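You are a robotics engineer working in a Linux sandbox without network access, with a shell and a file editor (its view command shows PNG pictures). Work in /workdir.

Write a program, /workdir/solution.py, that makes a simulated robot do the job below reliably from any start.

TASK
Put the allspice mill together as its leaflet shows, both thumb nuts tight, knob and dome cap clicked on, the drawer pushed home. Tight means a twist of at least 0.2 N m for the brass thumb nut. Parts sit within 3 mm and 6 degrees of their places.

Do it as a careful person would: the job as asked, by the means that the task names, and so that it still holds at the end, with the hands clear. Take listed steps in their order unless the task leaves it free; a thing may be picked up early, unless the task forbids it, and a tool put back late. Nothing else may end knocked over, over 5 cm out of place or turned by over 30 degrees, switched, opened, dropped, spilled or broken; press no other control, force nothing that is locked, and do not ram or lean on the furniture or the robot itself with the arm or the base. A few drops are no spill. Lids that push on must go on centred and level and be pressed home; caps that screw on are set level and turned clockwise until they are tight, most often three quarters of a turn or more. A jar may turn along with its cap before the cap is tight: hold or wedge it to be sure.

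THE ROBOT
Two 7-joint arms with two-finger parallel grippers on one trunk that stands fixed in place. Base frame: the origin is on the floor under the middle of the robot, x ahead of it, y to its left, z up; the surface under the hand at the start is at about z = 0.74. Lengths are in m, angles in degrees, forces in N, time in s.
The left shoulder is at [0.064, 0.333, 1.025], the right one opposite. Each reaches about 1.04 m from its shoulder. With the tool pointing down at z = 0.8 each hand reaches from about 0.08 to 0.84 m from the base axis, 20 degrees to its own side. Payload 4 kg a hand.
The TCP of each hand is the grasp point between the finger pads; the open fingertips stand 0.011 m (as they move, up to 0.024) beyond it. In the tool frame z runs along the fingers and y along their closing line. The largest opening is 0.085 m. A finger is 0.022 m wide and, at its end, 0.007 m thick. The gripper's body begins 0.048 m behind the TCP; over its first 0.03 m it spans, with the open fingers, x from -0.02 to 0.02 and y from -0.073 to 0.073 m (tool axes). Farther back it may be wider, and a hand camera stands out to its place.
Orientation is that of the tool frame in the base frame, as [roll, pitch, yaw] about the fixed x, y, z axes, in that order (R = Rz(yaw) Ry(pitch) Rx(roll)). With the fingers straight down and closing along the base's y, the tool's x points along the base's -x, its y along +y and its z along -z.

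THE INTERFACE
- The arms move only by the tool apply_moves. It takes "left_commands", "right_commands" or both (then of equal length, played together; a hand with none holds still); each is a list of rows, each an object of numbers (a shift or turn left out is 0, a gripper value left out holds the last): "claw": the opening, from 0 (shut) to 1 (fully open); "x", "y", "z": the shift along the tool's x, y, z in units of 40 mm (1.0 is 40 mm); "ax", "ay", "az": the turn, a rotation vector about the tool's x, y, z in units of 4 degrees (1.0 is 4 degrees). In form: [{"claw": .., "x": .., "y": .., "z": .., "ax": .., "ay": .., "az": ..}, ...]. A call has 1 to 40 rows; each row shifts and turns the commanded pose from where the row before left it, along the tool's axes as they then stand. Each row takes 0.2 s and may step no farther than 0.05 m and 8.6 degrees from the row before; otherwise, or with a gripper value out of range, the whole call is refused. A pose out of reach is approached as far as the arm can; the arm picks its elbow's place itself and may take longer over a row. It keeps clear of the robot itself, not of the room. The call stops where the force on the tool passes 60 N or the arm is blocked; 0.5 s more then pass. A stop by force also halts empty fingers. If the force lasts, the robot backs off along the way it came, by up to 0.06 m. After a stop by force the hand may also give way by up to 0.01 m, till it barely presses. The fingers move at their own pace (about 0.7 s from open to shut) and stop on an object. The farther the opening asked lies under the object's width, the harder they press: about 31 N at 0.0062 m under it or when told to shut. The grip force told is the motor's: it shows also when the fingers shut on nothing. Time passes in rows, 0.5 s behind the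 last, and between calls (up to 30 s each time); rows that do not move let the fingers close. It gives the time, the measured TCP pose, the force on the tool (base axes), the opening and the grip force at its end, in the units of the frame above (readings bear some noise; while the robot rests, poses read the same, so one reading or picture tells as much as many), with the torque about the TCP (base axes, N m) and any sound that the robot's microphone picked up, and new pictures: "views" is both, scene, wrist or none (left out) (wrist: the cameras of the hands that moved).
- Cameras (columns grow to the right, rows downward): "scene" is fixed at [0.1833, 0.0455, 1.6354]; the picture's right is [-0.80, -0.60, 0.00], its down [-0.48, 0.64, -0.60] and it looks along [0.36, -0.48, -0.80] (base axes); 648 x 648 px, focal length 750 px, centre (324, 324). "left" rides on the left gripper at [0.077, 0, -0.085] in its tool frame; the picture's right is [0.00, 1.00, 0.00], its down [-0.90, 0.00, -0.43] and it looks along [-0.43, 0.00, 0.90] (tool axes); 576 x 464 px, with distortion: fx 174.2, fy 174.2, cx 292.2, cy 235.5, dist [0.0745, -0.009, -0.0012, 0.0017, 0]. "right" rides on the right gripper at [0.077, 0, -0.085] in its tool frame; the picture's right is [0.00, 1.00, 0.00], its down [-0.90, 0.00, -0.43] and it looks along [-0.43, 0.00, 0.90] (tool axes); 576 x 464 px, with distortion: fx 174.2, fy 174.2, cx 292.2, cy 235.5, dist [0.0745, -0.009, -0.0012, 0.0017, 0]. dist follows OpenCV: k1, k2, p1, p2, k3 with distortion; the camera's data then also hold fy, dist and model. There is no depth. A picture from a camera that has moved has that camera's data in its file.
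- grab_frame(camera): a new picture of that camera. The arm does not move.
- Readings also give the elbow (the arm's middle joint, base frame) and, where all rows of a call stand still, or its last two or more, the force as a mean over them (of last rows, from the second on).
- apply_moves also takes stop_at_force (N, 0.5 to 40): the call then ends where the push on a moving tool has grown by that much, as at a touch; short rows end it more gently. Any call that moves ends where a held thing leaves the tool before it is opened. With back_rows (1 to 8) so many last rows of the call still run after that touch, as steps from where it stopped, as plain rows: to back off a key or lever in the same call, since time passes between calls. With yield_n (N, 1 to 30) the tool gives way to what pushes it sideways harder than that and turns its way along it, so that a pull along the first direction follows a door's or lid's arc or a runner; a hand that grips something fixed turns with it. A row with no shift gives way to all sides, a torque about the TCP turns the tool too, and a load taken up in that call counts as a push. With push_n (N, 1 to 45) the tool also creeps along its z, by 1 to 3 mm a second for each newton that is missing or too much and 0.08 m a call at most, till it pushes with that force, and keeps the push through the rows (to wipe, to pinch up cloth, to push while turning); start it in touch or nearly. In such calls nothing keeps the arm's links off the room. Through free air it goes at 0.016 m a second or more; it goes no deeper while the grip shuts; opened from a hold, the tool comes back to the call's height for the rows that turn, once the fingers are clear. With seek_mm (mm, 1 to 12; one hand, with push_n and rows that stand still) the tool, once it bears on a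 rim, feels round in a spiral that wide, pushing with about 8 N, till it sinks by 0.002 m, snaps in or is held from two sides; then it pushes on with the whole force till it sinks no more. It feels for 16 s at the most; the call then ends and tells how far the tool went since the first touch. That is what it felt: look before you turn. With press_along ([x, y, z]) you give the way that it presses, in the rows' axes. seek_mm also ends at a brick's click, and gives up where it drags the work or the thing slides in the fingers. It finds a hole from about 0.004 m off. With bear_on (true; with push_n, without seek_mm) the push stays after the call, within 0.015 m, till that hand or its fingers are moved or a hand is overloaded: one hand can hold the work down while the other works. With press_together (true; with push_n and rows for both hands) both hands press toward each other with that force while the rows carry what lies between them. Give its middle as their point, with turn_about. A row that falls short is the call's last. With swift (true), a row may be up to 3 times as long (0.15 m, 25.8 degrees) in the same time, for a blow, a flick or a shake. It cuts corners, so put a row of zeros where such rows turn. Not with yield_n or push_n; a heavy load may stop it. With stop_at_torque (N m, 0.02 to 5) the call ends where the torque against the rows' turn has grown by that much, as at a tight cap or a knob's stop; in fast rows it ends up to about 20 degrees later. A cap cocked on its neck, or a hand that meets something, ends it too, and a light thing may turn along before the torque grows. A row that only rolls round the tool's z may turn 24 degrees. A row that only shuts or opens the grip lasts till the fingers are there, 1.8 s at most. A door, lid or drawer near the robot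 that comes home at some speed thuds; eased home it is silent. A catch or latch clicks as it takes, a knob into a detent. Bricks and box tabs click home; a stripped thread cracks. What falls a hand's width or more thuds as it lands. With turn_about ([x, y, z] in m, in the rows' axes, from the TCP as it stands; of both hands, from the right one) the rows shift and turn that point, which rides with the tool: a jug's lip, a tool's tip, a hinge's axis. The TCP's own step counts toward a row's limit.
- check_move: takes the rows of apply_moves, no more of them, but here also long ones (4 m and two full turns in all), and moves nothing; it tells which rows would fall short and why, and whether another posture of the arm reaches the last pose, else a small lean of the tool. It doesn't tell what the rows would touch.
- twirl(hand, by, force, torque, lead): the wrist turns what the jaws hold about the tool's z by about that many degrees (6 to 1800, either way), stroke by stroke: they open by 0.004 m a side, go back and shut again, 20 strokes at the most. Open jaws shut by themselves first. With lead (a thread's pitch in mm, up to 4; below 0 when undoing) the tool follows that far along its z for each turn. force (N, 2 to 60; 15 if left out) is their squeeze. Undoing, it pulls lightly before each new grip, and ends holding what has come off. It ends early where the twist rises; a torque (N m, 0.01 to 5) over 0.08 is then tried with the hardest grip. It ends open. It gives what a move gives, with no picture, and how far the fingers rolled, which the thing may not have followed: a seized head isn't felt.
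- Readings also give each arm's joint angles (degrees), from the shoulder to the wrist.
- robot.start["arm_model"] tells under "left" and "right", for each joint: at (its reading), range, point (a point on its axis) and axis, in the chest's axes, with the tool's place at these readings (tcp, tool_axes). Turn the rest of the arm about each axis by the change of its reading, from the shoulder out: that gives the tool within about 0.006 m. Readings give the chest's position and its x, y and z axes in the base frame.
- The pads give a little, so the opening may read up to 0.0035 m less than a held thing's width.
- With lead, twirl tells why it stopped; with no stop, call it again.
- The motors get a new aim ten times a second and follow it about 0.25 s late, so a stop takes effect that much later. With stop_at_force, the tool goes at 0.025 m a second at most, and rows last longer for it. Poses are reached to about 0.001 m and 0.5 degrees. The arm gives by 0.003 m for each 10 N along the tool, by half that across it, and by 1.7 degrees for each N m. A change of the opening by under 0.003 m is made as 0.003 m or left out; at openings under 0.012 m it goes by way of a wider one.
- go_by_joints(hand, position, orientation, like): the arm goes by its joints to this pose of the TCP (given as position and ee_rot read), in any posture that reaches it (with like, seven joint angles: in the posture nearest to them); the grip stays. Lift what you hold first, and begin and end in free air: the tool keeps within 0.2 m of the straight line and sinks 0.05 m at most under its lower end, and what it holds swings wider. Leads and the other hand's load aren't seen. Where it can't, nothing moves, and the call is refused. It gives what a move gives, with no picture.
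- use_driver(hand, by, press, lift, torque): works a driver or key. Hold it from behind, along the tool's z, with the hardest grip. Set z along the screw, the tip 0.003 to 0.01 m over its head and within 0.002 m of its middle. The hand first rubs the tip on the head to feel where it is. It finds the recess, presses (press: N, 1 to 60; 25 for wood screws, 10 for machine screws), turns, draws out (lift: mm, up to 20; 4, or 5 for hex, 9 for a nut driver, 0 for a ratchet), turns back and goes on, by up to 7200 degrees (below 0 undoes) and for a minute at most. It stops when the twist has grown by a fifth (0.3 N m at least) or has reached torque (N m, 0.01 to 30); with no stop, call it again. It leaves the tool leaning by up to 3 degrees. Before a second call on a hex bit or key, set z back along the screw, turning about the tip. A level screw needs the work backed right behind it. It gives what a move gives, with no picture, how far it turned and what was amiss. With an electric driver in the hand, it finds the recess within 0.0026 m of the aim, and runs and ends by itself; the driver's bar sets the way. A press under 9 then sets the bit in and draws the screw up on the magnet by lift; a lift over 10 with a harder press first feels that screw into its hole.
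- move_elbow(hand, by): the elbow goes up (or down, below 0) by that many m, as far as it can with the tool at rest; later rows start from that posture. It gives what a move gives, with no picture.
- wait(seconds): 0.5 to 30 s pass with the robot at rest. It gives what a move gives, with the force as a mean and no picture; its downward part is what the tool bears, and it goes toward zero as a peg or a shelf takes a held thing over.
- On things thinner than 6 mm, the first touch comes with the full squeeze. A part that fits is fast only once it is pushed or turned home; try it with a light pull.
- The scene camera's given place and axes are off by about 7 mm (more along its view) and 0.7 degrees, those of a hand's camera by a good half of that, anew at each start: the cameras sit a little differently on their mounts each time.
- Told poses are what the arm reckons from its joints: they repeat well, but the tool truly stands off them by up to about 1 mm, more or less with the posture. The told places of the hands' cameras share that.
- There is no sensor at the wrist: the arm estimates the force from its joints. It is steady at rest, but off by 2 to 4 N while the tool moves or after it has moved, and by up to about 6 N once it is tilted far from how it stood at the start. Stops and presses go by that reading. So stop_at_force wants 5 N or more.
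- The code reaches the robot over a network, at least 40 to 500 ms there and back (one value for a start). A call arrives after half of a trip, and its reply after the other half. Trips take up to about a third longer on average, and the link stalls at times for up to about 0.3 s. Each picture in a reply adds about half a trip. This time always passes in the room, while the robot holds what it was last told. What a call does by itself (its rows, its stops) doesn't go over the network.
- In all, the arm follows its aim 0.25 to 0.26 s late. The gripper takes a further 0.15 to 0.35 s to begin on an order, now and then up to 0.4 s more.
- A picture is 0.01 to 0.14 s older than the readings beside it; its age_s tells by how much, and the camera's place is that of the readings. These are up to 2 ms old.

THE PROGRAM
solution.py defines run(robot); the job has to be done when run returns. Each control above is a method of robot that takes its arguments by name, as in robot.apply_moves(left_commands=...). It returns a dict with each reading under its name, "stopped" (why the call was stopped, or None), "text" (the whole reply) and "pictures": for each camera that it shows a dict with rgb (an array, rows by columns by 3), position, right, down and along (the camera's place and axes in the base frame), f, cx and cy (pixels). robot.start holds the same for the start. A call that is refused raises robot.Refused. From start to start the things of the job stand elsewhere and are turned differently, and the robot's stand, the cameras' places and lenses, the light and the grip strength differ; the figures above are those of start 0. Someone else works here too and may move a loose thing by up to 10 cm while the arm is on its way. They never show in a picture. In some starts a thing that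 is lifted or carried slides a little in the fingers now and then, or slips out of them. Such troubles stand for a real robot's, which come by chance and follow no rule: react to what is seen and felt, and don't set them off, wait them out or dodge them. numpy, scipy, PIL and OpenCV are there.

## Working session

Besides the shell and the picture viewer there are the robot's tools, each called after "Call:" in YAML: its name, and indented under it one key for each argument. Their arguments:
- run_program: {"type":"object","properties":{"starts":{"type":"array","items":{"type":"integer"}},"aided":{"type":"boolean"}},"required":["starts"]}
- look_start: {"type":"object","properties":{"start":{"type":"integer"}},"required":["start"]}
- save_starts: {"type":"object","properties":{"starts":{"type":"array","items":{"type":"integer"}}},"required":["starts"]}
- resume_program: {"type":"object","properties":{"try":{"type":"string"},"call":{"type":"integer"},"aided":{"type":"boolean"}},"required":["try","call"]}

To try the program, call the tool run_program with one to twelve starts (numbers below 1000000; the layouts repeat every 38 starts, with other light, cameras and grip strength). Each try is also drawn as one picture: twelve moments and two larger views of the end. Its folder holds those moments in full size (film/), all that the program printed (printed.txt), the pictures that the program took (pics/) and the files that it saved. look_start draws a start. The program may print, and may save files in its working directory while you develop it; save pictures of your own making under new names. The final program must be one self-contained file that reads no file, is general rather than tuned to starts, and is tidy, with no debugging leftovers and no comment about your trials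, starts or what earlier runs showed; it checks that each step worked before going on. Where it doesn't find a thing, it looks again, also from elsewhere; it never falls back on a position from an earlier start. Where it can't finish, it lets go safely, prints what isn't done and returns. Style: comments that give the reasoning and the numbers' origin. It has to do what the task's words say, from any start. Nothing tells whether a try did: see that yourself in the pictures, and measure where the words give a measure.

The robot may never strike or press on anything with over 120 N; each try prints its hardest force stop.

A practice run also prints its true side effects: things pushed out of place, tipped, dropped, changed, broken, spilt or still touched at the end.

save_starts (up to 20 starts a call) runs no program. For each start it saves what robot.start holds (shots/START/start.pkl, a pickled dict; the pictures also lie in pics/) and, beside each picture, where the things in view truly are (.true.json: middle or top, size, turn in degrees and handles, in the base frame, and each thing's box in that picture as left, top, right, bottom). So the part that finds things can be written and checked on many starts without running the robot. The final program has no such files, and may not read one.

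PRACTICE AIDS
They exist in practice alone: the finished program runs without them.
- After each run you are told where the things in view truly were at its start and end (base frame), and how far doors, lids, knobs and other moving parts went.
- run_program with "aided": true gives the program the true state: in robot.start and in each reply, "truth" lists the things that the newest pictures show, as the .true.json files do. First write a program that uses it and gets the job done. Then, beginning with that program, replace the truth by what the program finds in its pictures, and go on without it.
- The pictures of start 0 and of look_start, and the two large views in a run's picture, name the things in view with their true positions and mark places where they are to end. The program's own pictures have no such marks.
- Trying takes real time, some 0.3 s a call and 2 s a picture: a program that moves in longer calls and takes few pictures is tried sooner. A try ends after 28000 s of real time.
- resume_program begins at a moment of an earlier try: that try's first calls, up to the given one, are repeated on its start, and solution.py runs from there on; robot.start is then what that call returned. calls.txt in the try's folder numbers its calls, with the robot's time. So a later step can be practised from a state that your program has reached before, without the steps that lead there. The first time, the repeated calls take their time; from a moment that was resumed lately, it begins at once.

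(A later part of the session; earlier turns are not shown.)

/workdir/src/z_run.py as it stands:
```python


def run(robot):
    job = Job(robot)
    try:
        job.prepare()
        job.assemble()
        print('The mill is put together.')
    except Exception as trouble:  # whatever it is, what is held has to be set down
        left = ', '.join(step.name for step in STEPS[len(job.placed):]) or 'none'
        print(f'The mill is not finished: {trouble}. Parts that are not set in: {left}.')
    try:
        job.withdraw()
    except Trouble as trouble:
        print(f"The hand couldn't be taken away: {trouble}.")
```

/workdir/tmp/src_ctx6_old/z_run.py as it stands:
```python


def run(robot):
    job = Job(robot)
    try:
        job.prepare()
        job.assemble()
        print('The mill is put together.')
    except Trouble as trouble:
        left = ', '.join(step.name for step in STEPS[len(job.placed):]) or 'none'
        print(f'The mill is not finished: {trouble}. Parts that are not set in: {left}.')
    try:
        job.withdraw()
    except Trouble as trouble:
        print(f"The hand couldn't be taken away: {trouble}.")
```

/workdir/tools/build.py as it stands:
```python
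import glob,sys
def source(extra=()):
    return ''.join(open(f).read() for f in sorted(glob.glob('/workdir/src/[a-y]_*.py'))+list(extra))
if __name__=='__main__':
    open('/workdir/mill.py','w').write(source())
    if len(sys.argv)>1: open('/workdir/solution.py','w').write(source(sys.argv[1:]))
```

```bash
cd /workdir && python3 tools/build.py src/z_run.py && wc solution.py && sed -n 1,520p solution.py
```

```text
  2084  13989 107642 solution.py
import collections
import copy
import functools
import itertools

import cv2
import numpy as np
from scipy import ndimage
from scipy.spatial.transform import Rotation

cv2.setNumThreads(1)

# ---------------------------------------------------------------------------
# Poses: 4 x 4 matrices, in millimetres and degrees
# ---------------------------------------------------------------------------

UP = np.array([0.0, 0.0, 1.0])


def pose(place=(0, 0, 0), turn=(0, 0, 0)):
    """A pose from a place and a rotation vector."""
    T = np.eye(4)
    T[:3, :3] = cv2.Rodrigues(np.radians(np.asarray(turn, float)))[0]
    T[:3, 3] = place
    return T


def flat(x=0.0, y=0.0, z=0.0, yaw=0.0):
    """The pose of something that stands upright."""
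    return pose((x, y, z), (0, 0, yaw))


def inv(T):
    return np.linalg.inv(T)


def apply(T, points):
    return np.asarray(points, float) @ T[:3, :3].T + T[:3, 3]


def moved(T, shift):
    return pose(shift) @ T


def turn_of(T):
    return np.degrees(Rotation.from_matrix(T[:3, :3]).as_rotvec())


def yaw_of(T):
    return np.degrees(np.arctan2(T[1, 0], T[0, 0]))


def lean_of(T):
    return np.degrees(np.arccos(np.clip(T[2, 2], -1, 1)))


def wrap(angle, period=360):
    return (angle + period / 2) % period - period / 2


def norm(v):
    return np.linalg.norm(v, axis=-1)


def apart(A, B):
    """How far two poses lie from each other, seen from above."""
    return norm(A[:2, 3] - B[:2, 3])


# ---------------------------------------------------------------------------
# Solids: they tell how far a point is from them, and where a camera sees edges
# ---------------------------------------------------------------------------

def line(a, b, step):
    """Points along a straight edge and its direction; the rounded ends are left out."""
    a, b = np.array(a, float), np.array(b, float)
    length = norm(b - a)
    share = (np.arange(n := max(int(length / step), 1)) + 1) / (n + 1)
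    return np.hstack([a + share[:, None] * (b - a), np.tile((b - a) / length, (n, 1))])


class Block:
    def __init__(self, x, y, z):
        self.spans = x, y, z
        self.middle = np.mean(self.spans, axis=1)
        self.half = np.abs(np.diff(self.spans)[:, 0]) / 2

    def distance(self, points):
        out = np.abs(points - self.middle) - self.half
        return np.maximum(np.maximum(out[..., 0], out[..., 1]), out[..., 2])

    def corners(self):
        return np.array(list(itertools.product(*self.spans)), float)

    def edges(self, eye, step):
        return np.vstack([line(a, b, step) for a, b in itertools.combinations(self.corners(), 2) if np.sum(a != b) == 1])


class Lathe:
    """A turned shape, given by (radius, height) pairs from the foot up; `at` is its pose in the part."""

    def __init__(self, *profile, at=flat()):
        self.r, self.z = np.array(profile, float).T
        self.at, self.back = at, inv(at)

    def distance(self, points):
        x, y, z = np.moveaxis(apply(self.back, points), -1, 0)
        return np.maximum(np.hypot(x, y) - np.interp(z, self.z, self.r), np.maximum(self.z[0] - z, z - self.z[-1]))

    def corners(self):
        a = np.radians(np.arange(0, 360, 30))
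        return apply(self.at, np.vstack([np.c_[r * np.cos(a), r * np.sin(a), z + 0 * a] for r, z in zip(self.r, self.z)]))

    def edges(self, eye, step):
        ex, ey, ez = apply(self.back, eye)
        off, bearing = max(np.hypot(ex, ey), 1e-3), np.arctan2(ey, ex)
        sides = np.c_[np.diff(self.z), -np.diff(self.r)]
        normals = np.vstack([(0, -1), sides / norm(sides)[:, None], (0, 1)])
        found = []
        for i, (r, z) in enumerate(zip(self.r, self.z)):
            # A rim shows if it is sharp, or where the surface turns away from the eye.
            a = np.linspace(0, 2 * np.pi, max(int(2 * np.pi * r / step), 4), endpoint=False)
            c, s = np.cos(bearing + a), np.sin(bearing + a)
            below, above = (nr * (off * np.cos(a) - r) + nz * (ez - z) > 0 for nr, nz in normals[i:i + 2])
            shows = (below != above) | (normals[i] @ normals[i + 1] < 0.6)
            found.append(np.c_[r * c, r * s, z + 0 * a, -s, c, 0 * a][shows])
            # The flank above it shows along the two lines that the eye grazes.
            nr, nz = normals[i + 1]
            if nr > 0 and abs(graze := (nr * r - nz * (ez - z)) / (nr * off)) < 1:
                for b in (bearing - np.arccos(graze), bearing + np.arccos(graze)):
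                    ends = [(self.r[j] * np.cos(b), self.r[j] * np.sin(b), self.z[j]) for j in (i, i + 1)]
                    found.append(line(*ends, step))
        e = np.vstack(found)
        return np.hstack([apply(self.at, e[:, :3]), e[:, 3:] @ self.at[:3, :3].T])


def cylinder(r, z0, z1, x=0, y=0):
    return Lathe((r, z0), (r, z1), at=flat(x, y))


class Shape:
    """Solids with holes taken out of them."""

    def __init__(self, *solids, holes=()):
        self.solids, self.holes = solids, holes
        self.points = np.vstack([s.corners() for s in solids])
        self.middle = (self.points.min(axis=0) + self.points.max(axis=0)) / 2
        self.height = self.points[:, 2].max()
        self.radius = norm(self.points[:, :2]).max()

    def distance(self, points):
        d = np.min([s.distance(points) for s in self.solids], axis=0)
        for hole in self.holes:
            d = np.maximum(d, -hole.distance(points))
        return d

    def on_surface(self, points):
        """Which points are neither buried nor in thin air."""
        inside = self.distance(points[:, None] + Block(*[(-0.3, 0.3)] * 3).corners()) < 0
        return inside.any(axis=1) & ~inside.all(axis=1)

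    def hides(self, points, eye):
        """Which of the points lie behind this shape, found by walking their lines of sight."""
        way = (eye - points) / norm(eye - points)[:, None]
        size = np.hypot(self.radius, self.height)
        walked = np.maximum(-np.sum(points * way, axis=1) - size, 0.6)
        hidden = np.zeros(len(points), bool)
        going = np.flatnonzero(norm(np.cross(points, way)) < size)
        while len(going):
            at = points[going] + walked[going, None] * way[going]
            d = self.distance(at)
            hidden[going] = d < -0.1
            walked[going] += np.maximum(d, 0.6 + walked[going] / 20)
            going = going[(d >= -0.1) & (np.sum(at * way[going], axis=1) < size)]
        return hidden

    def edges(self, eye, step):
        """Points on the edges that show from the eye, each with the edge's direction."""
        e = np.vstack([s.edges(eye, step) for s in (*self.solids, *self.holes)])
        e = e[self.on_surface(e[:, :3])]
        return e[~self.hides(e[:, :3], eye)]


# ---------------------------------------------------------------------------
# The mill's parts, as measured in the hand camera's pictures. z = 0 is a part's foot.
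# ---------------------------------------------------------------------------

def around(half):
    return -half, half


POST = 52  # the two posts stand this far from the middle, along the box's x; the drawer side is its -y
PIN = 72  # from the crank's square hole to the pin for the knob, along the crank's x

SHAPES = dict(
    box=Shape(Block(around(69.5), around(69.5), (0, 10)),
              Block(around(59.5), around(57.7), (10, 53.7)),
              Block(around(65.9), around(62.9), (53.7, 67.5)),
              cylinder(24.2, 67.5, 74.4),
              *[cylinder(5.7, 67.5, 113.9, x) for x in around(POST)],
              *[cylinder(2.8, 113.9, 132.2, x) for x in around(POST)],
              holes=[cylinder(21, 67.5, 76), Block(around(30), around(3.2), (67.5, 76)),
                     *[cylinder(2.8, 56, 67.5, 0, y) for y in (-10.2, 0, 10.2)],
                     Block(around(26.9), (-57.7, 30), (10, 53))]),
    burr=Shape(cylinder(19.7, 0, 20), Block(around(24), around(3), (0, 6.2)), holes=[Lathe((14, 0), (16.6, 20))]),
    spindle=Shape(cylinder(2.5, 0, 11), Lathe((12.4, 11), (5.6, 33)), cylinder(3.9, 33, 92),
                  Block(around(2.9), around(2.9), (92, 106)), cylinder(2.55, 106, 118)),
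    hopper=Shape(cylinder(28.1, 0, 46.1), holes=[cylinder(26, 0, 46.1)]),
    bridge=Shape(Block(around(65.9), around(12), (0, 7.7)),
                 holes=[cylinder(6.5, 0, 7.7), *[cylinder(3.5, 0, 7.7, x) for x in around(POST)]]),
    nut=Shape(cylinder(8, 0, 4.5), cylinder(12.9, 4.5, 13.8), holes=[cylinder(3.2, 0, 13.8)]),
    bush=Shape(cylinder(5.8, 0, 7.6), cylinder(9.3, 7.6, 19.4), holes=[cylinder(4.35, 0, 19.4)]),
    ring=Shape(cylinder(16.9, 0.5, 13.6), holes=[cylinder(4.4, 0, 13.6)]),
    crank=Shape(Block(around(9.75), around(9.75), (0, 13.6)), Block((9.75, 73.5), around(7.5), (0, 4.5)),
                cylinder(7.5, 0, 4.5, 73.5), cylinder(2.45, 4.5, 19, PIN),
                holes=[Block(around(3.25), around(3.25), (0, 13.6))]),
    cap=Shape(Lathe((8.6, 0), (8.7, 12), (6.7, 16.7), (0.5, 17.8))),
    knob=Shape(Lathe((8.4, 0), (11.3, 5.7), (12, 11.7), (12.4, 17.7), (11.9, 22.7), (10.4, 26.2), (0.5, 27.8))),
    drawer=Shape(Block(around(25.8), (-27, 54), (0, 39)), Block(around(28.7), (-33.5, -27), (0, 39.5)),
                 Lathe((4.7, 0), (8.1, 7), (9, 11), (8.9, 15), (5.1, 18), (0.5, 18.8), at=pose((0, -33.5, 22), (90, 0, 0))),
                 holes=[Block(around(23), (-27, 51.2), (3.6, 39))]),
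)
ROUND = 'burr', 'spindle', 'hopper', 'nut', 'bush', 'ring', 'cap', 'knob'
# The stand's board, in the frame of the bridge as it is laid out above it. The spindle stands on the bridge's +y side.
STAND = Block(around(78), (-23, 77), (-23, -7))


# ---------------------------------------------------------------------------
# The gripper and its camera
# ---------------------------------------------------------------------------

OPEN = 85.0
# Where the camera is told to sit on the tool (columns: the picture's right, down, along).
TOLD_MOUNT = pose((76.9, 0, -84.2), (0, -25.48, 0)) @ flat(yaw=90)


def fingertip(width):
    """How far the fingertips stand beyond the TCP: the fingers swing on 57 mm links."""
    return np.sqrt(57 ** 2 - (width / 2 - 5.6) ** 2) - 32.5


def gripper_blocks(width):
    """Pads, finger backs, links and body in the tool frame, at this opening."""
    y, z = width / 2, fingertip(width)
    blocks = [Block(around(20), around(max(y + 31, 61)), (-95, -48))]
    for s in (-1, 1):
        blocks += [Block(around(11), (s * y, s * (y + 7)), (z - 38, z)),
                   Block(around(12), (s * (y + 5), s * (y + 14)), (z - 38, z - 11)),
                   Block(around(14), (s * (y + 5), s * (y + 22)), (z - 45, z - 26)),
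                   Block(around(20), (s * (y + 1), s * (y + 31)), (-48, z - 38))]
    return blocks


class View:
    """One picture of the hand camera, with the tool's pose and the camera's place on the tool."""

    def __init__(self, picture, width, mount=TOLD_MOUNT):
        told = np.eye(4)
        axes = np.array([picture['right'], picture['down'], picture['along']]).T
        told[:3, :3] = Rotation.from_matrix(axes).as_matrix()
        told[:3, 3] = np.asarray(picture['position']) * 1000
        self.tool = told @ inv(TOLD_MOUNT)
        self.mount, self.width = mount, width
        self.rgb = np.asarray(picture['rgb'])
        self.focal = np.array([picture['f'], picture.get('fy', picture['f'])])
        self.centre = np.array([picture['cx'], picture['cy']])
        self.dist = np.asarray(picture.get('dist', np.zeros(5)), float)

    @property
    def camera(self):
        return self.tool @ self.mount

    def but(self, **changes):
        view = copy.copy(self)
        vars(view).update(changes)
        return view

    def shrunk(self, by):
        """A smaller picture with softer edges, for rough searches."""
        field = cv2.GaussianBlur(self.field, None, 0.8 * by)[::by, ::by].copy()
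        return self.but(rgb=self.rgb[::by, ::by], free=self.free[::by, ::by].copy(), field=field,
                        focal=self.focal / by, centre=self.centre / by)

    def pixels(self, points):
        """Where points that are given in the camera's frame show in the picture."""
        x, y = np.moveaxis(points[..., :2] / np.maximum(points[..., 2:], 1), -1, 0)
        k1, k2, p1, p2, _ = self.dist
        r2 = np.minimum(x * x + y * y, 6)  # 6 lies beyond the picture's corners
        gain = 1 + k1 * r2 + k2 * r2 * r2
        return np.stack([x * gain + 2 * p1 * x * y + p2 * (r2 + 2 * x * x),
                         y * gain + p1 * (r2 + 2 * y * y) + 2 * p2 * x * y], -1) * self.focal + self.centre

    def project(self, points):
        return self.pixels(apply(inv(self.camera), points))

    def field(self):
        return edge_field(self.rgb)

    def free(self):
        """1 where the picture shows the room, 0 on the gripper and along the border."""
        mask = np.zeros(self.rgb.shape[:2], np.uint8)
        mask[4:-4, 4:-4] = 1
        for block in gripper_blocks(self.width):
            hull = cv2.convexHull(self.pixels(apply(inv(self.mount), block.corners())).astype(np.int32))
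            cv2.fillConvexPoly(mask, hull, 0)
        return cv2.erode(mask, np.ones((5, 5), np.uint8))


def sample(image, uv, how=cv2.INTER_LINEAR):
    """The image's values at a table of pixel places."""
    return cv2.remap(image, uv.astype(np.float32), None, how)


# Brightness and two colour differences. Hue counts more than in plain RGB, as steel is about as bright as the wood.
CHANNELS = np.array([[1 / 3, 1 / 3, 1 / 3], [1, 0, -1], [0.5, -1, 0.5]])


def edge_field(rgb):
    """Per pixel a complex number: its angle is twice the edge normal's, its size goes to 1 at clear edges.

    Contrast is taken as a ratio, so shade and sun count alike; wood grain stays well under the 0.05 a pixel
    at which the size is one half."""
    level = cv2.transform(np.log(rgb.astype(np.float32) + 25), CHANNELS)
    gx, gy = (cv2.Scharr(level, cv2.CV_32F, dx, 1 - dx, scale=1 / 32) for dx in (1, 0))
    xx, yy, xy = (cv2.transform(p, np.ones((1, 3))) for p in (gx * gx, gy * gy, gx * gy))
    return np.dstack([xx - yy, 2 * xy]) / (xx + yy + 0.05 ** 2)[..., None]


# ---------------------------------------------------------------------------
# Fitting shapes to the edges in pictures
# ---------------------------------------------------------------------------

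class Outline:
    """The edges that a shape at about a known pose shows in one view."""

    def __init__(self, view, shape, T, hidden_by=(), held=False):
        self.view = view
        eye = view.camera[:3, 3]
        self.scale = (inv(view.camera) @ T)[2, 3] / view.focal[0]  # mm a pixel
        e = shape.edges(apply(inv(T), eye), max(1.5 * self.scale, 0.8))
        points = apply(T, e[:, :3])
        shows = np.ones(len(e), bool)
        for other, where in hidden_by:
            shows &= ~other.hides(apply(inv(where), points), apply(inv(where), eye))
        free = np.ones(view.rgb.shape[:2], np.uint8) if held else view.free
        if len(e):
            shows &= sample(free, view.project(points)[None], cv2.INTER_NEAREST)[0] > 0
        self.points, self.along = e[shows, :3], e[shows, 3:]
        self.share = shows.mean() if len(e) else 0.0

    def draw(self, T, mount=None):
        """The points' pixels with the shape at T, and pixels a little farther along each edge."""
        seen = inv(self.view.camera if mount is None else self.view.tool @ mount) @ T
        return [self.view.pixels(apply(seen, self.points + along * self.along)) for along in (0, 0.1)]

    def score(self, T, shifts=np.zeros((1, 3))):
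        """How well the picture's edges agree with the shape at T, for each of these shifts."""
        uv, farther = self.draw(T)
        normals = (farther - uv)[:, ::-1] * (1, -1) / np.maximum(norm(farther - uv), 1e-9)[:, None]
        some = slice(None, None, 1 + len(uv) // 150)
        points = apply(inv(self.view.camera) @ T, self.points[some])
        return agreement(self.view.field, self.view.pixels(points + (shifts @ self.view.camera[:3, :3])[:, None]), normals[some])


def nearest_edges(rgb, uv, normals, reach):
    """How far along each normal the best edge lies (pixels), and how clear it is (0 to 1)."""
    steps = np.arange(-reach - 0.75, reach + 0.8, 0.25)
    profile = sample(rgb.astype(np.float32), uv[:, None] + steps[:, None] * normals[:, None], cv2.INTER_CUBIC)
    slope = norm((profile[:, 4:] - profile[:, :-4]) @ CHANNELS.T)
    left, middle, right, steps = slope[:, :-2], slope[:, 1:-1], slope[:, 2:], steps[3:-3]
    peaks = np.where((middle > left) & (middle >= right), middle, 0)
    best = np.argmax(peaks / (1 + (2 * steps / reach) ** 2), axis=1)
    left, middle, right, peak = (a[np.arange(len(uv)), best] for a in (left, middle, right, peaks))
    between = (right - left) / np.maximum(2 * (2 * middle - left - right), 1e-6)
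    contrast = peak / (profile[np.arange(len(uv)), best + 3].mean(axis=1) + 25)
    return steps[best] + 0.25 * np.clip(between, -1, 1), contrast ** 2 / (contrast ** 2 + 0.06 ** 2)


def refine(sights, x, spread, reaches=(2, 1.5, 1.5, 1.25)):
    """Shift the numbers x until the drawn edges lie on the pictures' edges.

    `sights` are (picture, weight, draw) with draw(x) giving pixels and a second set of pixels a little farther
    along each edge. `spread` tells how far each number is likely to lie from zero."""
    x = np.array(x, float)
    for reach in reaches:
        rows, misses, weights = [], [], []
        for rgb, weight, draw in sights:
            uv, farther = draw(x)
            normals = (farther - uv)[:, ::-1] * (1, -1) / np.maximum(norm(farther - uv), 1e-9)[:, None]
            miss, clear = nearest_edges(rgb, uv, normals, reach)
            rows.append(np.array([np.sum((draw(x + d)[0] - uv) * normals, axis=1) / 0.01
                                  for d in np.eye(len(x)) * 0.01]).T)
            misses.append(miss)
            weights.append(weight * clear)
        J, miss, weight = np.vstack(rows), np.concatenate(misses), np.concatenate(weights)
        prior, step = (0.5 / np.asarray(spread, float)) ** 2, np.zeros(len(x))
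        for tolerance in (1.0, 0.5, 0.35, 0.35):  # pixels; edges that miss by more count less and less
            w = weight / (1 + ((miss - J @ step) / tolerance) ** 2)
            step = np.linalg.solve(J.T @ (J * w[:, None]) + np.diag(prior), J.T @ (w * miss) - prior * x)
        x += step
    return x


def agreement(field, uv, normals):
    """Mean match (-1 to 1) of the edge field with edges at these pixels; uv may hold many tries in its rows."""
    doubled = np.stack([normals[..., 0] ** 2 - normals[..., 1] ** 2, 2 * normals[..., 0] * normals[..., 1]], -1)
    return np.mean(np.sum(sample(field, uv) * doubled, axis=-1), axis=-1)


def grid(*spans):
    """All combinations of values from (half range, step) pairs."""
    return np.array(list(itertools.product(*[np.arange(-(n := int(half / step)), n + 1) * step for half, step in spans])))


def match(outlines, T, shifts=np.zeros((1, 3))):
    """The outlines' mean score for each shift; near and free views count most."""
    shares = [o.share / o.scale ** 2 for o in outlines]
    return np.average([o.score(T, shifts) for o in outlines], axis=0, weights=shares)


def displaced(T, frame, x):
    """T, shifted along and turned about the axes of a frame."""
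    return frame @ pose(x[:3], x[3:]) @ inv(frame) @ T


def scan(outlines, T, frame, search, step):
    """Try out shifts and turns of T as far as the six numbers of `search` say. Gives the best match and its numbers."""
    turn_step = np.degrees(1.5 * step / norm(apply(inv(frame) @ T, outlines[0].points)).max())
    shifts, best = grid(*[(half, step) for half in search[:3]]), (-1.0, None)
    for turn in grid(*[(half, turn_step) for half in search[3:]]):
        scores = match(outlines, displaced(T, frame, np.r_[0, 0, 0, turn]), shifts @ frame[:3, :3].T)
        if scores.max() > best[0]:
            best = scores.max(), np.r_[shifts[scores.argmax()], turn]
    return best


def fit(outlines, T, spread, search=(0,) * 6, frame=None):
    """The pose near T in which a thing's outlines match best, and how well they do.

    `spread` tells how far the thing is likely to be shifted along and turned about the axes of `frame` (its own,
    if none is given); 0 holds it fast. `search` tells how far each of the six is tried out first."""
    outlines = [o for o in outlines if len(o.points) >= 8]
    if not outlines:
        return T, 0.0
    frame, spread = T if frame is None else frame, np.array(spread, float)
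    start = scan(outlines, T, frame, search, min(o.scale for o in outlines))[1]
    free = np.eye(6)[:, spread > 0]
    sights = [(o.view.rgb, 1.0, lambda x, o=o: o.draw(displaced(T, frame, free @ x))) for o in outlines]
    found = displaced(T, frame, free @ refine(sights, start @ free, spread @ free))
    return found, float(match(outlines, found)[0])


def fit_upright(outlines, T, reach, turn=0.0):
    """`fit` for a thing that stands at a known height, within `reach` of T and turned by up to `turn`."""
    return fit(outlines, T, (reach + 1, reach + 1, 0, 0, 0, 2 * turn), (reach, reach, 0, 0, 0, turn))


def finger_edges():
    """Edges of the open pads and of the palm's notch, in the tool frame: the camera's own calibration target."""
    edges = []
    for s in (-1, 1):
        y = s * 42.55
        edges += [line((-10.57, y, -24), (-10.57, y, 6), 1.2), line((-7, y, 10.88), (7, y, 10.88), 1.0),
                  line((8.72, y + s, 10.88), (8.72, y + 6 * s, 10.88), 0.6),
                  line((11, y + 1.54 * s, -24), (11, y + 1.54 * s, 6), 1.5),
                  line((11, y + 2 * s, -26.28), (11, y + 7 * s, -26.28), 0.6),
                  line((9.84, 9 * s, -48.16), (9.84, 14.5 * s, -48.16), 0.4),
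                  line((9.84, 1.5 * s, -49.89), (9.84, 6.5 * s, -48.55), 0.5)]
    return np.vstack(edges)


def mount_of(x):
    return TOLD_MOUNT @ pose(x[:3], x[3:6])


MOUNT_SPREAD = (3, 3, 6, 0.3, 0.3, 0.3)  # mm and degrees, from the stated tolerance of the camera's mount


def finger_sight(views):
    """The open fingers as a sight for `refine`, and the camera's offset that they give by themselves."""
    view, edges = views[0], finger_edges()
    # The fingers stand still while the room passes behind them, so the brighter values make a clean background.
    rgb = np.sort([v.rgb for v in views], axis=0)[3 * len(views) // 4]

    def draw(x):
        back = inv(mount_of(x))
        return [view.pixels(apply(back, edges[:, :3] + along * edges[:, 3:])) for along in (0, 0.1)]

    field, x = edge_field(rgb), np.zeros(6)
    for blur, spans in ((2.0, [(10, 1), (10, 1), (22, 1.5)]), (0.7, [(2, 0.4), (2, 0.4), (3, 0.5)])):
        uv, farther = draw(x)
        normals = (farther - uv)[:, ::-1] * (1, -1) / norm(farther - uv)[:, None]
        points, shifts = apply(inv(mount_of(x)), edges[::2, :3]), grid(*spans)
        soft = cv2.GaussianBlur(field, None, blur)
        scores = np.concatenate([agreement(soft, view.pixels(points - part[:, None]), normals[::2])
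                                 for part in np.array_split(shifts, 20)])
        x[:3] += shifts[scores.argmax()]
    sight = rgb, 3.0, draw
    return sight, refine([sight], x, MOUNT_SPREAD)


def calibrate(views, box_views, B):
    """The camera's mount and the box's pose, from the open fingers and from the box as seen from several sides."""
    fingers, x = finger_sight(views)
    x = np.r_[x, np.zeros(4)]

    def box_at(x):
        return B @ flat(*x[6:])

    sights = [(view.rgb, 0.3, lambda x, o=Outline(view, SHAPES['box'], B): o.draw(box_at(x), mount_of(x)))
              for view in box_views]
    x = refine([fingers, *sights], x, (*MOUNT_SPREAD, 5, 5, 1.5, 3), (3, 2, 1.5, 1.5, 1.25))
    return mount_of(x), box_at(x)


# ---------------------------------------------------------------------------
# Finding things on the table
# ---------------------------------------------------------------------------
```

```bash
cd /workdir && sed -n 520,1040p solution.py
```

```text
# ---------------------------------------------------------------------------

CELL = 2.0  # mm; about what a pixel covers from the survey's height
BENCH = (150, 1030), (-950, 110)  # x and y of the table that is searched: what the right arm reaches


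class Plan:
    """The pictures laid over each other as a plan of the table, cut at any height.

    Edges that lie at that height fall on each other and stay; all others smear."""

    def __init__(self, views, region=BENCH):
        self.views = views
        self.origin = np.array(region)[:, 0]
        self.size = tuple(int(np.ceil((hi - lo) / CELL / 4)) * 4 for lo, hi in region)
        self.cuts = {}

    def layers(self, z):
        """Each picture as it falls on the plane z, with weights that favour near and steep views."""
        xs, ys = (lo + CELL * (np.arange(0, n, 4) + 1.5) for lo, n in zip(self.origin, self.size))
        points = np.dstack([*np.meshgrid(xs, ys), np.full((len(ys), len(xs)), z)])
        for view in self.views:
            way = view.camera[:3, 3] - points
            weight = (way[..., 2] * 300 / norm(way) ** 2) ** 3 * (way @ view.camera[:3, 2] < -0.3 * norm(way))
            uv, weight = (cv2.resize(a.astype(np.float32), self.size) for a in (view.project(points), weight))
            yield sample(view.rgb, uv), weight * cv2.erode(sample(view.free, uv, cv2.INTER_NEAREST), None)

    def cut(self, z):
        if z not in self.cuts:
            field, total = 0, 0.01
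            for rgb, weight in self.layers(z):
                field, total = field + edge_field(rgb) * weight[..., None], total + weight
            self.cuts[z] = cv2.GaussianBlur(field / total[..., None], None, 0.6)
        return self.cuts[z]

    def candidates(self, shape, foot, levels, period, count):
        """Poses in which the edges that a shape has at these levels match the cuts there."""
        edges = np.vstack([s.edges(np.array([0, 0, 1e4]), 1.0) for s in (*shape.solids, *shape.holes)])
        edges = edges[(shape.on_surface(edges[:, :3])) & (np.abs(edges[:, 5]) < 0.1)]
        layers = [edges[np.abs(edges[:, 2] - level) < 2.5] for level in levels]
        half = int(shape.radius / CELL) + 2
        fields = [cv2.copyMakeBorder(self.cut(foot + level), *[half] * 4, cv2.BORDER_CONSTANT) for level in levels]
        best, yaws = np.full(self.size[::-1], -1, np.float32), np.zeros(self.size[::-1])
        for yaw in np.arange(0, period, 5) if period else [0]:
            score = 0
            for field, layer in zip(fields, layers):
                points, along = apply(flat(yaw=yaw), layer[:, :3]), apply(flat(yaw=yaw), layer[:, 3:])
                stencil = np.zeros((2 * half + 1, 2 * half + 1, 2), np.float32)
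                cells = np.round(points[:, 1::-1] / CELL).astype(int).T + half
                np.add.at(stencil, tuple(cells), np.c_[along[:, 1] ** 2 - along[:, 0] ** 2, -2 * along[:, 0] * along[:, 1]])
                score = score + cv2.matchTemplate(field, stencil / sum(map(len, layers)), cv2.TM_CCORR)
            yaws[score > best] = yaw
            best = np.maximum(best, score)
        found = []
        for _ in range(count):
            _, score, _, (i, j) = cv2.minMaxLoc(best)
            found.append((score, flat(*(self.origin + CELL * np.array([i, j])), foot, yaws[j, i])))
            cv2.circle(best, (i, j), 6, -1, -1)
        return found


def best_outlines(views, shape, T, hidden_by=(), count=4):
    """The shape's outlines in the views that show it largest and most freely."""
    middle = apply(T, (0, 0, shape.height / 2))

    def merit(view):
        way = view.camera[:3, 3] - middle
        u, v = view.project(middle).astype(int)
        inside = way @ view.camera[:3, 2] < -40 and 0 <= v < view.rgb.shape[0] and 0 <= u < view.rgb.shape[1]
        return way[2] / norm(way) ** 2 if inside and view.free[v, u] else 0

    ranked = sorted(((merit(v), i) for i, v in enumerate(views)), reverse=True)
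    outlines = (Outline(views[i], shape, T, hidden_by) for m, i in ranked if m > 0.4 * ranked[0][0])
    return list(itertools.islice((o for o in outlines if o.share > 0.5), count))


def tint(outlines, T):
    """A thing's colour against the table around it: log ratios of brightness, red to green and blue to green."""
    ratios = []
    for outline in outlines:
        view = outline.view
        hull = cv2.convexHull(outline.draw(T)[0].astype(np.float32))
        x, y, w, h = cv2.boundingRect(hull)
        x, y = max(x - 12, 0), max(y - 12, 0)
        window = np.s_[y:y + h + 24, x:x + w + 24]
        rgb, free = view.rgb[window], view.free[window] > 0
        mask = cv2.fillConvexPoly(np.zeros(free.shape, np.uint8), np.round(hull - (x, y)).astype(np.int32), 1)
        inside, outside = cv2.erode(mask, None) > 0, free & (cv2.dilate(mask, None, iterations=3) == 0)
        if inside.any() and outside.any():
            ratios.append(np.log((np.median(rgb[inside], axis=0) + 10) / (np.median(rgb[outside], axis=0) + 10)))
    r, g, b = np.median(ratios, axis=0) if ratios else np.zeros(3)
    return np.array([g, r - g, b - g])


def contrast(views, shape, T, bright, dark, channel=0):
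    """How much brighter a thing is at some of its points than at others, in the views that show them all."""
    points, found = np.array([*bright, *dark], float), []
    for view in views:
        uv = view.project(apply(T, points))[None]
        if sample(view.free, uv, cv2.INTER_NEAREST).all() and not shape.hides(points, apply(inv(T), view.camera[:3, 3])).any():
            level = (np.log(sample(view.rgb, uv)[0] + 25.0) @ CHANNELS.T)[:, channel]
            found.append(level[:len(bright)].mean() - level[len(bright):].mean())
    return float(np.median(found)) if found else None


# ---------------------------------------------------------------------------
# The arm
# ---------------------------------------------------------------------------

FINGERS_DOWN = pose(turn=(0, 180, 0))


def tool_pose(place, yaw, tilt=0.0):
    """Fingers down. At yaw 0 the camera is on the robot's side; a tilt above 0 lowers the camera."""
    return pose(place) @ flat(yaw=yaw) @ pose(turn=(0, -tilt, 0)) @ FINGERS_DOWN


def tool_angles(T):
    """Yaw and tilt of a tool pose."""
    return np.degrees(np.arctan2(-T[0, 1], T[1, 1])), np.degrees(np.arctan2(-T[2, 0], -T[2, 2]))


def between(A, B, step=45.0, turn_step=8.0):
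    """Poses along the straight way from A to B; the default steps are just under a row's limits."""
    shift, turn = B[:3, 3] - A[:3, 3], turn_of(inv(A) @ B)
    n = max(int(np.ceil(max(norm(shift) / step, norm(turn) / turn_step))), 1)
    return [moved(A, shift * k / n) @ pose(turn=turn * k / n) for k in range(1, n + 1)]


def read_pose(reply, side):
    T = pose(np.asarray(reply[side + '_position']) * 1000)
    T[:3, :3] = Rotation.from_euler('xyz', reply[side + '_ee_rot'], degrees=True).as_matrix()
    return T


def rows_through(start, poses):
    steps = [inv(A) @ B for A, B in zip([start, *poses], poses)]
    return [dict(zip(('x', 'y', 'z', 'ax', 'ay', 'az'), np.r_[s[:3, 3] / 40, turn_of(s) / 4].round(5).tolist())) for s in steps]


class Trouble(Exception):
    """A step didn't work, but may when it is tried again."""


class Astray(Trouble):
    """Things aren't where they were thought to be, so the bench has to be surveyed anew."""


class Hand:
    """The right hand."""

    def __init__(self, robot):
        self.robot = robot
        self.mount, self.biases, self.heard = TOLD_MOUNT, [], ''
        joints = robot.start['arm_model']['right']
        shoulder, elbow, wrist = np.array(joints['point'])[1::2] * 1000
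        self.shoulder = np.array(robot.start['chest position']) * 1000 + shoulder @ np.array(robot.start['chest axes'])
        self.length = norm(np.array(joints['tcp']) * 1000 - wrist)
        self.upper_arm, self.forearm = norm(elbow - shoulder), norm(wrist - elbow)
        self.reach = self.upper_arm + self.forearm - 15  # a little short of a straight elbow
        self.note(robot.start)
        self.aim = self.T

    def note(self, reply):
        self.reply = reply
        self.T = read_pose(reply, 'right')
        yaw, self.tilt = tool_angles(self.T)
        self.joints = reply['right_joint angles']
        wound = self.middle_yaw(self.T) + self.joints[6]
        self.yaw = wound + wrap(yaw - wound)  # counted along with the last joint, so beyond a full turn
        self.width, self.force = reply['right_width'] * 1000, np.array(reply['right_ft_force'])
        text = reply.get('text', '')
        self.stopped = reply.get('stopped') or ('out of reach' if 'out of reach' in text else None)
        self.heard += ''.join(row for row in text.splitlines() if row.startswith('heard'))

    def send(self, rows, width=None, look=False, **options):
        """Run the rows; tells whether the arm got to the end of them."""
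        if width is not None:
            rows[0]['claw'] = float(np.clip(width / OPEN, 0, 1))
        for i in range(0, len(rows), 40):
            if look and i + 40 >= len(rows):
                options['views'] = 'wrist'
            try:
                self.note(self.robot.apply_moves(right_commands=rows[i:i + 40], **options))
            except self.robot.Refused as refusal:
                raise Trouble(f'a move was refused ({refusal})') from refusal
            if self.stopped or 'push_n' in options:
                self.aim = self.T
            if self.stopped:
                return False
        return True

    def follow(self, poses, width=None, **options):
        """Go through the poses, counted from the measured pose so that errors don't add up.

        Friction leaves the arm up to 1 mm behind its aim. Making up for all of that would overshoot, so half is left."""
        start = moved(self.T, np.clip((self.aim - self.T)[:3, 3], -1, 1) / 2)
        self.aim = poses[-1]
        return self.send(rows_through(start, poses), width, **options)

    def go(self, T, step=45.0, **options):
        return self.follow(between(self.T, T, step), **options)

    def stay(self, rows, **options):
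        """Rows that stand still, for the pushing and feeling that the arm does by itself."""
        return self.send([dict(z=0.0) for _ in range(rows)], **options)

    def grip(self, width):
        return self.stay(1, width=width)

    def roll(self, yaw, **options):
        """Turn the upright tool about its own axis to this yaw; such rows may turn by 24 degrees."""
        count = int(abs(yaw - self.yaw) / 23) + 1
        return self.send([dict(az=float(self.yaw - yaw) / count / 4) for _ in range(count)], **options)

    @property
    def flipped(self):
        """Whether the shoulder or the wrist has passed its straight position, after which other joints soon end."""
        return self.joints[1] < -10 or self.joints[5] < 0 and abs(self.joints[4]) > 90 and abs(self.tilt) < 30

    def unwind(self, height):
        """Go by the joints to the usual posture, with the elbow up. The hand swings wide, so it first rises."""
        for _ in range(3):
            if self.through([moved(self.T, (height - self.T[2, 3]) * UP)]):
                break
            self.roll(self.yaw - np.clip(self.joints[6], -45, 45))
        place = (np.array([480, self.shoulder[1], height]) / 1000).tolist()
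        try:
            self.note(self.robot.go_by_joints(hand='right', position=place, orientation=[180, 0, 0], like=[0, 17, 0, 85, 0, 78, 0]))
        except self.robot.Refused as refusal:
            raise Trouble(f"the arm's posture can't be changed ({refusal})") from refusal
        self.aim = self.T

    def view(self):
        """The picture from where the hand stands."""
        pictures = self.reply.get('pictures') or {}
        picture = pictures['right'] if 'right' in pictures else self.robot.grab_frame(camera='right')['pictures']['right']
        view = View(picture, self.width, self.mount)
        # The camera's told place is the steadier reading, but lies a constant way off the arm's own.
        self.biases.append(self.T[:3, 3] - view.tool[:3, 3])
        view.tool = moved(view.tool, np.median(self.biases, axis=0))
        return view

    def middle_yaw(self, T):
        """The yaw at which the last joint is in the middle of its range, with the hand at T."""
        return 180 + np.degrees(np.arctan2(*(T[:3, 3] - self.shoulder)[1::-1]))

    def yaw_at(self, T):
        """The yaw of T, counted so that it lies within the last joint's range."""
        return self.middle_yaw(T) + wrap(tool_angles(T)[0] - self.middle_yaw(T))

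    def strain(self, T, rise=0.0):
        """A cost for how near the joints come to their ends at T and on the way up from it; under 1 is comfortable."""
        spare = min(self.spare(T), self.spare(moved(T, rise * UP)))
        twist = abs(self.yaw_at(T) - self.middle_yaw(T))  # the joint ends at 175
        bend = self.wrist_bend(T)  # this one at 117
        return (max(1 - spare / 25, 0) ** 2 + max(-spare, 0) * 5
                + max((twist - 120) / 38, 0) ** 4 + max((bend - 95) / 15, 0) ** 4)

    def wrist(self, T):
        """The wrist's place from the shoulder, with the tool at T."""
        return T[:3, 3] - self.length * T[:3, 2] - self.shoulder

    def wrist_bend(self, T):
        """The angle between the forearm and the tool, with the elbow up."""
        x, y, z = self.wrist(T)
        far = norm((x, y, z))
        dip = np.arccos(np.clip((far ** 2 + self.forearm ** 2 - self.upper_arm ** 2) / (2 * far * self.forearm), -1, 1))
        slope, bearing = np.arcsin(z / far) - dip, np.arctan2(y, x)
        forearm = np.array([np.cos(slope) * np.cos(bearing), np.cos(slope) * np.sin(bearing), np.sin(slope)])
        return np.degrees(np.arccos(np.clip(forearm @ T[:3, 2], -1, 1)))

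    def spare(self, T):
        """How much farther the arm could stretch at this pose, or fold, whichever is less."""
        far = norm(self.wrist(T))
        return min(self.reach - far, far - 270)  # the elbow's stop keeps the wrist about 245 mm from the shoulder

    def within_reach(self, T):
        """T, drawn level toward the shoulder or away from it as far as the arm needs."""
        wrist = self.wrist(T)
        level = norm(wrist[:2])
        wanted = np.clip(level, *np.sqrt(np.maximum(np.array([270, self.reach]) ** 2 - wrist[2] ** 2, 0)))
        return moved(T, (*wrist[:2] * (wanted / level - 1), 0))

    def way_to(self, goal, pace):
        """Poses from here to the goal, which turn the way that keeps the last joint in its range."""
        start = np.r_[self.T[:3, 3], self.yaw, self.tilt]
        change = np.r_[goal[:3, 3], self.yaw_at(goal), tool_angles(goal)[1]] - start
        count = int(max(norm(change[:2]) / pace, norm(change[3:]) / 7.5)) + 1
        return [tool_pose(x[:3], *x[3:]) for x in np.linspace(start, start + change, count + 1)]

    def through(self, corners, pace=45.0, **options):
        """Go straight from corner to corner. A corner that is given twice makes a pause, so that it isn't cut."""
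        corners = [self.T, *map(self.within_reach, corners)]
        return self.follow([T for A, B in zip(corners, corners[1:]) for T in between(A, B, pace + 3, 8.4)], **options)


# ---------------------------------------------------------------------------
# Telling the parts apart
# ---------------------------------------------------------------------------

TABLE = 740.0  # its stated height; the box's pictures give it more closely

# foot: above the table, where the part is laid out; levels: heights of its clearest edges; period: the turn after
# which it looks the same (0 if round); least: the merit under which a match is taken for something else (lower for
# parts with thin or faint edges); tints: as `tint` gives them, for brass also with the light mirrored in it.
Look = collections.namedtuple('Look', 'foot levels period least tints')
LOOKS = dict(
    box=Look(0, (67.5,), 180, 0.42, [(-0.70, 0.14, 0.05)]),
    burr=Look(0, (20,), 0, 0.38, [(-0.57, -0.01, 0.03)]),
    spindle=Look(5, (11,), 0, 0.24, [(-0.31, -0.01, 0.07)]),
    hopper=Look(0, (46,), 0, 0.42, [(-0.96, 0.38, -0.30)]),
    bridge=Look(23, (7.7,), 180, 0.55, [(-0.64, -0.17, 0.28)]),
    nut=Look(0, (13.7,), 0, 0.53, [(-0.17, 0.10, -0.58), (0.1, 0.0, -0.3), (0.3, -0.15, 0.05)]),
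    bush=Look(0, (20,), 0, 0.43, [(-0.26, 0.12, -0.53), (0.0, 0.0, -0.3)]),
    ring=Look(0, (13.7,), 0, 0.45, [(-0.81, 0.66, 0.10)]),
    crank=Look(0, (4.5, 13.7), 360, 0.34, [(-0.05, -0.09, 0.18)]),
    cap=Look(0, (13.7,), 0, 0.52, [(-1.07, -0.05, 0.13)]),
    knob=Look(0, (20,), 0, 0.55, [(-0.75, 0.16, 0.01)]),
    drawer=Look(0, (39,), 180, 0.40, [(-0.75, 0.15, -0.14)]),
)
TINT_SPREAD = np.array([0.2, 0.06, 0.12])
BORED = 'nut', 'bush', 'ring', 'crank'  # they show a dark hole from above


def hole_mark(views, name, T):
    """How much darker the middle of a part's top is than the rest; a hole gives 0.5 or more."""
    shape = SHAPES[name]
    r, z = (7, 13.7) if name == 'crank' else (0.72 * shape.radius, shape.height + 0.1)
    return contrast(views, shape, T, [(r, 0, z), (-r, 0, z), (0, r, z), (0, -r, z)], [(0, 0, z)])


def off_tint(name, outlines, T):
    """A cost, 0.4 at most, for how far a thing's colour lies from the part's."""
    return min(0.03 * np.mean(((tint(outlines, T) - LOOKS[name].tints) / TINT_SPREAD) ** 2, axis=1).min(), 0.4)


def recognise(views, name, T, reach=3.0, hidden_by=()):
    """Fit a part near T. Gives how surely it is that part, from its edges, colour and marks, and its pose."""
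    shape, look = SHAPES[name], LOOKS[name]
    outlines = best_outlines(views, shape, T, hidden_by)
    T, merit = fit_upright(outlines, T, reach, 4 if look.period else 0)
    if not merit:
        return 0.0, T
    merit -= off_tint(name, outlines, T)
    seen_in = [o.view for o in outlines]
    if name in (*BORED, 'cap', 'knob') and (hole := hole_mark(seen_in, name, T)) is not None:
        merit -= np.clip(0.45 - hole if name in BORED else hole - 0.3, 0, 0.3)
    if name == 'drawer':  # its brass knob is yellower than what lies to either side of it
        knob = contrast(seen_in, shape, T, [(x, -45, 31.5) for x in (-3, 0, 3)], [(x, -45, 31) for x in around(20)], 1)
        merit -= np.clip(0.3 - (knob or 0), 0, 0.3)
    return merit, T


def opening_mark(views, T):
    """How much darker the middle of the box's -y wall is than its sides: over 0.1 at the opening, about 0 at the back."""
    walls, middle = ([(x, -57.8, z) for x in xs for z in (18, 26)] for xs in ((-48, -38, 38, 48), (-12, 0, 12)))
    mark = contrast(views, SHAPES['box'], T, walls, middle)
    return 0.08 if mark is None else mark


def lug_turn(views, T):
    """The burr's pose, turned to its two small lugs: they are less yellow than the table on either side of them."""
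    a, marks = np.radians(np.arange(360)), np.zeros(360)
    tops = np.array([np.c_[r * np.cos(a), r * np.sin(a), 6.2 + 0 * a] for r in (21.5, 22.8)])
    for outline in best_outlines(views, SHAPES['burr'], T, count=6):
        view = outline.view
        uv = view.project(apply(T, tops))
        yellow = (np.log(sample(view.rgb.astype(np.float32), uv) + 25) @ CHANNELS[1]).mean(axis=0)
        yellow = ndimage.uniform_filter1d(yellow, 9, mode='wrap')
        hidden = Shape(cylinder(20.7, 0, 20.5)).hides(tops[0], apply(inv(T), view.camera[:3, 3]))
        hidden = ndimage.maximum_filter1d(hidden | (sample(view.free, uv, cv2.INTER_NEAREST)[0] == 0), 29, mode='wrap')
        left, right = (np.roll(yellow, side) - yellow for side in around(14))  # a lug is 16 degrees wide
        marks += (np.minimum(left, right) + np.abs(left - right) / 4) * ~hidden / outline.scale ** 2
    return T @ flat(yaw=wrap(np.argmax(ndimage.gaussian_filter1d(marks[:180] + marks[180:], 2, mode='wrap')), 180))


def sightings(plan, name, table):
    """Places in the plan where the part may be, with their merits, the likeliest first."""
    look, found = LOOKS[name], []
    count = 3 if name in ('box', 'hopper', 'bridge', 'drawer') else 10  # little else looks like the large parts
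    for _, T in plan.candidates(SHAPES[name], table + look.foot, look.levels, look.period, count):
        found.append(recognise(plan.views, name, T))
        if name == 'drawer':  # its rim looks the same from either end
            found.append(recognise(plan.views, name, T @ flat(0, 20.5, 0, 180), 6))
    return sorted((f for f in found if f[0] >= look.least), key=lambda f: -f[0])


# Turns from upright into the poses in which a part can come to rest. The second is a quarter turn from upright.
RESTS = {name: [(0, 0, 0), (0, -90, 0), (0, 180, 0)] for name in ROUND} | dict(
    spindle=[(0, 0, 0), (0, -95, 0)],  # on its cone's rim and its tip
    hopper=[(0, 0, 0), (0, -90, 0)],  # these three are alike from above and below
    ring=[(0, 0, 0), (0, -90, 0)],
    bridge=[(0, 0, 0)],
    box=[(0, 0, 0)],
    crank=[(0, 0, 0), (0, -90, 0), (0, 184, 0), (90, 0, 0), (-90, 0, 0)],
    drawer=[(0, 0, 0), (-90, 0, 0), (0, 180, 0), (0, 90, 0), (0, -90, 0)])
LONG = dict(spindle=60, bridge=30, crank=30)  # they may lie with one end on something, as steeply as this


def locate(views, name, place, floors, reach):
    """Fit a part near a place, in any pose in which it can rest on one of the floors. Gives its merit and pose.

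    All poses are tried roughly first, a long part's in pictures of half the size; the best are then fitted closely."""
    shape, found, leans = SHAPES[name], [], name in LONG
    step, rough = 2 + 2 * leans, [view.shrunk(1 + leans) for view in views]
    shifts = np.array([(*xy, floor - floors[0]) for xy in grid((reach, step), (reach, step)) for floor in floors])

    def laid(rest, lean, yaw):
        T = flat(*place, 0, yaw) @ pose(turn=(0, lean, 0)) @ pose(turn=rest) @ pose(-shape.middle)
        return moved(T, (floors[0] - apply(T, shape.points)[:, 2].min()) * UP)

    for rest in RESTS[name]:
        turns = name not in ROUND or abs(pose(turn=rest)[2, 2]) < 0.5
        steepest = LONG.get(name, 0) * turns
        for lean, yaw in itertools.product(range(-steepest, steepest + 1, 10), range(0, 360 if turns else 1, 30)):
            outlines = [o for o in best_outlines(rough, shape, laid(rest, lean, yaw), count=3) if len(o.points) >= 8]
            if outlines:
                poses = [laid(rest, lean, yaw + finer) for finer, in grid((12 * turns, 6 if leans else 10))]
                scores = np.array([match(outlines, T, shifts) for T in poses])
                i, j = np.unravel_index(scores.argmax(), scores.shape)
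                found.append((scores[i, j], moved(poses[i], shifts[j]), turns))
    best = 0.0, flat(*place, floors[0])
    for _, T, turns in sorted(found, key=lambda f: -f[0])[:10]:
        frame = flat(*apply(T, shape.middle), np.degrees(np.arctan2(-T[0, 1], T[1, 1])))
        outlines = best_outlines(views, shape, T, count=3)
        spread = (3, 3, 0.5 + 3 * leans, 0, (2 + 4 * leans) * turns, 10 * turns)
        T, merit = fit(outlines, T, spread, (2, 2, 2 * leans, 0, 4 * leans * turns, 4 * turns), frame)
        sunk = max(floors[0] - 1.5 - apply(T, shape.points)[:, 2].min(), 0)  # into the table, which cannot be
        if merit:
            best = max(best, (merit * (1 - off_tint(name, outlines, T)) - sunk / 20, T), key=lambda b: b[0])
    return best


def new_edges(view, earlier, table, known, taken):
    """The view with only those edges that neither an earlier picture from its place nor the known parts explain.

    `taken` are the points of things that stood in the earlier picture, and have been moved since."""
    old = earlier.field.copy()
    for points in taken:
        hull = cv2.convexHull(earlier.project(points).astype(np.int32))
        cv2.polylines(cv2.fillConvexPoly(old, hull, 0), [hull], True, 0, 4)
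    ground = np.insert(grid((200, 50), (200, 50)) + view.camera[:2, 3], 2, table, axis=1)
    warp = cv2.findHomography(earlier.project(ground), view.project(ground))[0]
    old = cv2.warpPerspective(old, warp, view.free.shape[::-1])
    # An old edge explains one that lies within a pixel of it and runs the same way.
    way = view.field / (norm(view.field) + 1e-3)[..., None]
    explained = np.max([np.sum(way * np.roll(old, shift, (0, 1)), axis=2) for shift in grid((1, 1), (1, 1))], axis=0)
    for shape, T in known:
        for u, v in Outline(view, shape, T).draw(T)[0]:
            cv2.circle(explained, (round(u), round(v)), 2, 1.0, -1)
    return view.but(field=view.field * (np.clip(1 - 1.5 * explained, 0, 1) * view.free)[..., None])


def new_things(views, z, radius):
    """The places at which most of the views' edges fall together on the plane z, within this radius."""
    plan = Plan([view.but(rgb=norm(view.field) ** 2) for view in views])
    edges, total = 0, 0.01
    for strength, weight in plan.layers(z):
        edges, total = edges + strength * weight, total + weight
    edges = cv2.GaussianBlur(edges / total, None, 0.7 * radius / CELL)
    j, i = np.nonzero((edges == ndimage.maximum_filter(edges, int(radius) + 1)) & (edges > 0.1 * edges.max()))
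    return [plan.origin + CELL * np.array([i[k], j[k]]) for k in np.argsort(-edges[j, i])[:5]]


def stereo_points(a, b, table, known):
    """Points above the table, from two views that were taken side by side at the same height.

    Laid on the table's plane, the two pictures differ only by a shift along the line between the cameras,
    and the shift grows with a point's height."""
    eye, other = a.camera[:3, 3], b.camera[:3, 3]
    frame = flat(eye[0], eye[1], table, np.degrees(np.arctan2(*(other - eye)[1::-1])))
    xs, ys = np.meshgrid(np.arange(-560, 480, CELL), np.arange(-480, 480, CELL))
    ground = apply(frame, np.dstack([xs, ys, 0 * xs]))
    pictures, free = [], []
    for view in (a, b):
        uv = view.project(ground)
        pictures.append(np.uint8(np.log(sample(view.rgb, uv) + 25.0) * 100 - 320))
        mask = view.free.copy()
        for points in known:  # with 4 pixels around them
            hull = cv2.convexHull(view.project(points).astype(np.int32))
            cv2.polylines(cv2.fillConvexPoly(mask, hull, 0), [hull], True, 0, 9)
        free.append(sample(mask, uv, cv2.INTER_NEAREST) * (apply(inv(view.camera), ground)[..., 2] > 100))
    # 92 cells of shift are a height of about 220 mm.
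    matcher = cv2.StereoSGBM_create(-4, 96, 5, P1=300, P2=2400, disp12MaxDiff=1, preFilterCap=31,
                                    uniquenessRatio=15, speckleWindowSize=60, speckleRange=2)
    shift = matcher.compute(*pictures) / 16
    sharp = np.abs(cv2.Scharr(pictures[0], cv2.CV_32F, 1, 0, scale=1 / 32)).max(axis=2) > 4  # more than wood grain
    j, i = np.nonzero((shift > 1) & sharp & (free[0] > 0))
    both = free[1][j, (i - shift[j, i]).astype(int)] > 0
    ground, shift = ground[j[both], i[both]], shift[j[both], i[both]] * CELL
    return ground + (shift / (shift + norm(other - eye)))[:, None] * (eye - ground)


def relief(views, table, known=()):
    """The tops of all that stands on the table, one point for each 5 mm square; `known` are things to leave out."""
    clouds = [stereo_points(a, b, table, known) for a, b in zip(views, views[1:]) if 60 < apart(a.camera, b.camera) < 130]
    low, high = np.array([*BENCH, (table + 8, table + 240)]).T + [(50, -50, 0), (50, 150, 0)]
    votes = np.zeros(np.int32((high - low) / 5) + 1, np.uint8)
    for points in clouds:
        votes[tuple(np.int32((points[((points > low) & (points < high)).all(axis=1)] - low) / 5).T)] += 1
    # A mismatch is a small patch, or is seen in one pair only: keep the larger ones in which several pairs agree.
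    patches, count = ndimage.label(votes, np.ones((3, 3, 3)))
    size, agreed = (np.bincount(patches[votes > n], minlength=count + 1) for n in (0, 1))
    real = (size >= 40) & (agreed >= 3)
    tops = (real[patches] * (np.arange(votes.shape[2]) + 1)).max(axis=2)
    i, j = np.nonzero(tops)
    return low + 5 * np.c_[i + 0.5, j + 0.5, tops[i, j] - 0.5]


# ---------------------------------------------------------------------------
# Choosing how to hold a part
# ---------------------------------------------------------------------------

# width: between the pads; tip: the fingertips' height above the part's foot; floor: the least height of their
# corners, to clear what the part is set into; closing: the tool's yaw on the part (None: any); at: where on it.
Grip = collections.namedtuple('Grip', 'width tip floor closing at tilts',
                              defaults=(1.5, None, (0, 0), (0, -10, 10, -20, 20, -30, 30, -40)))
GRIPS = dict(
    box=Grip(48, 66.5, tilts=(0,)),  # by its collar, which is so low that the fingertips must rest on the top
    burr=Grip(40, 9, 8.5, 0),  # between the lugs, above the collar
```

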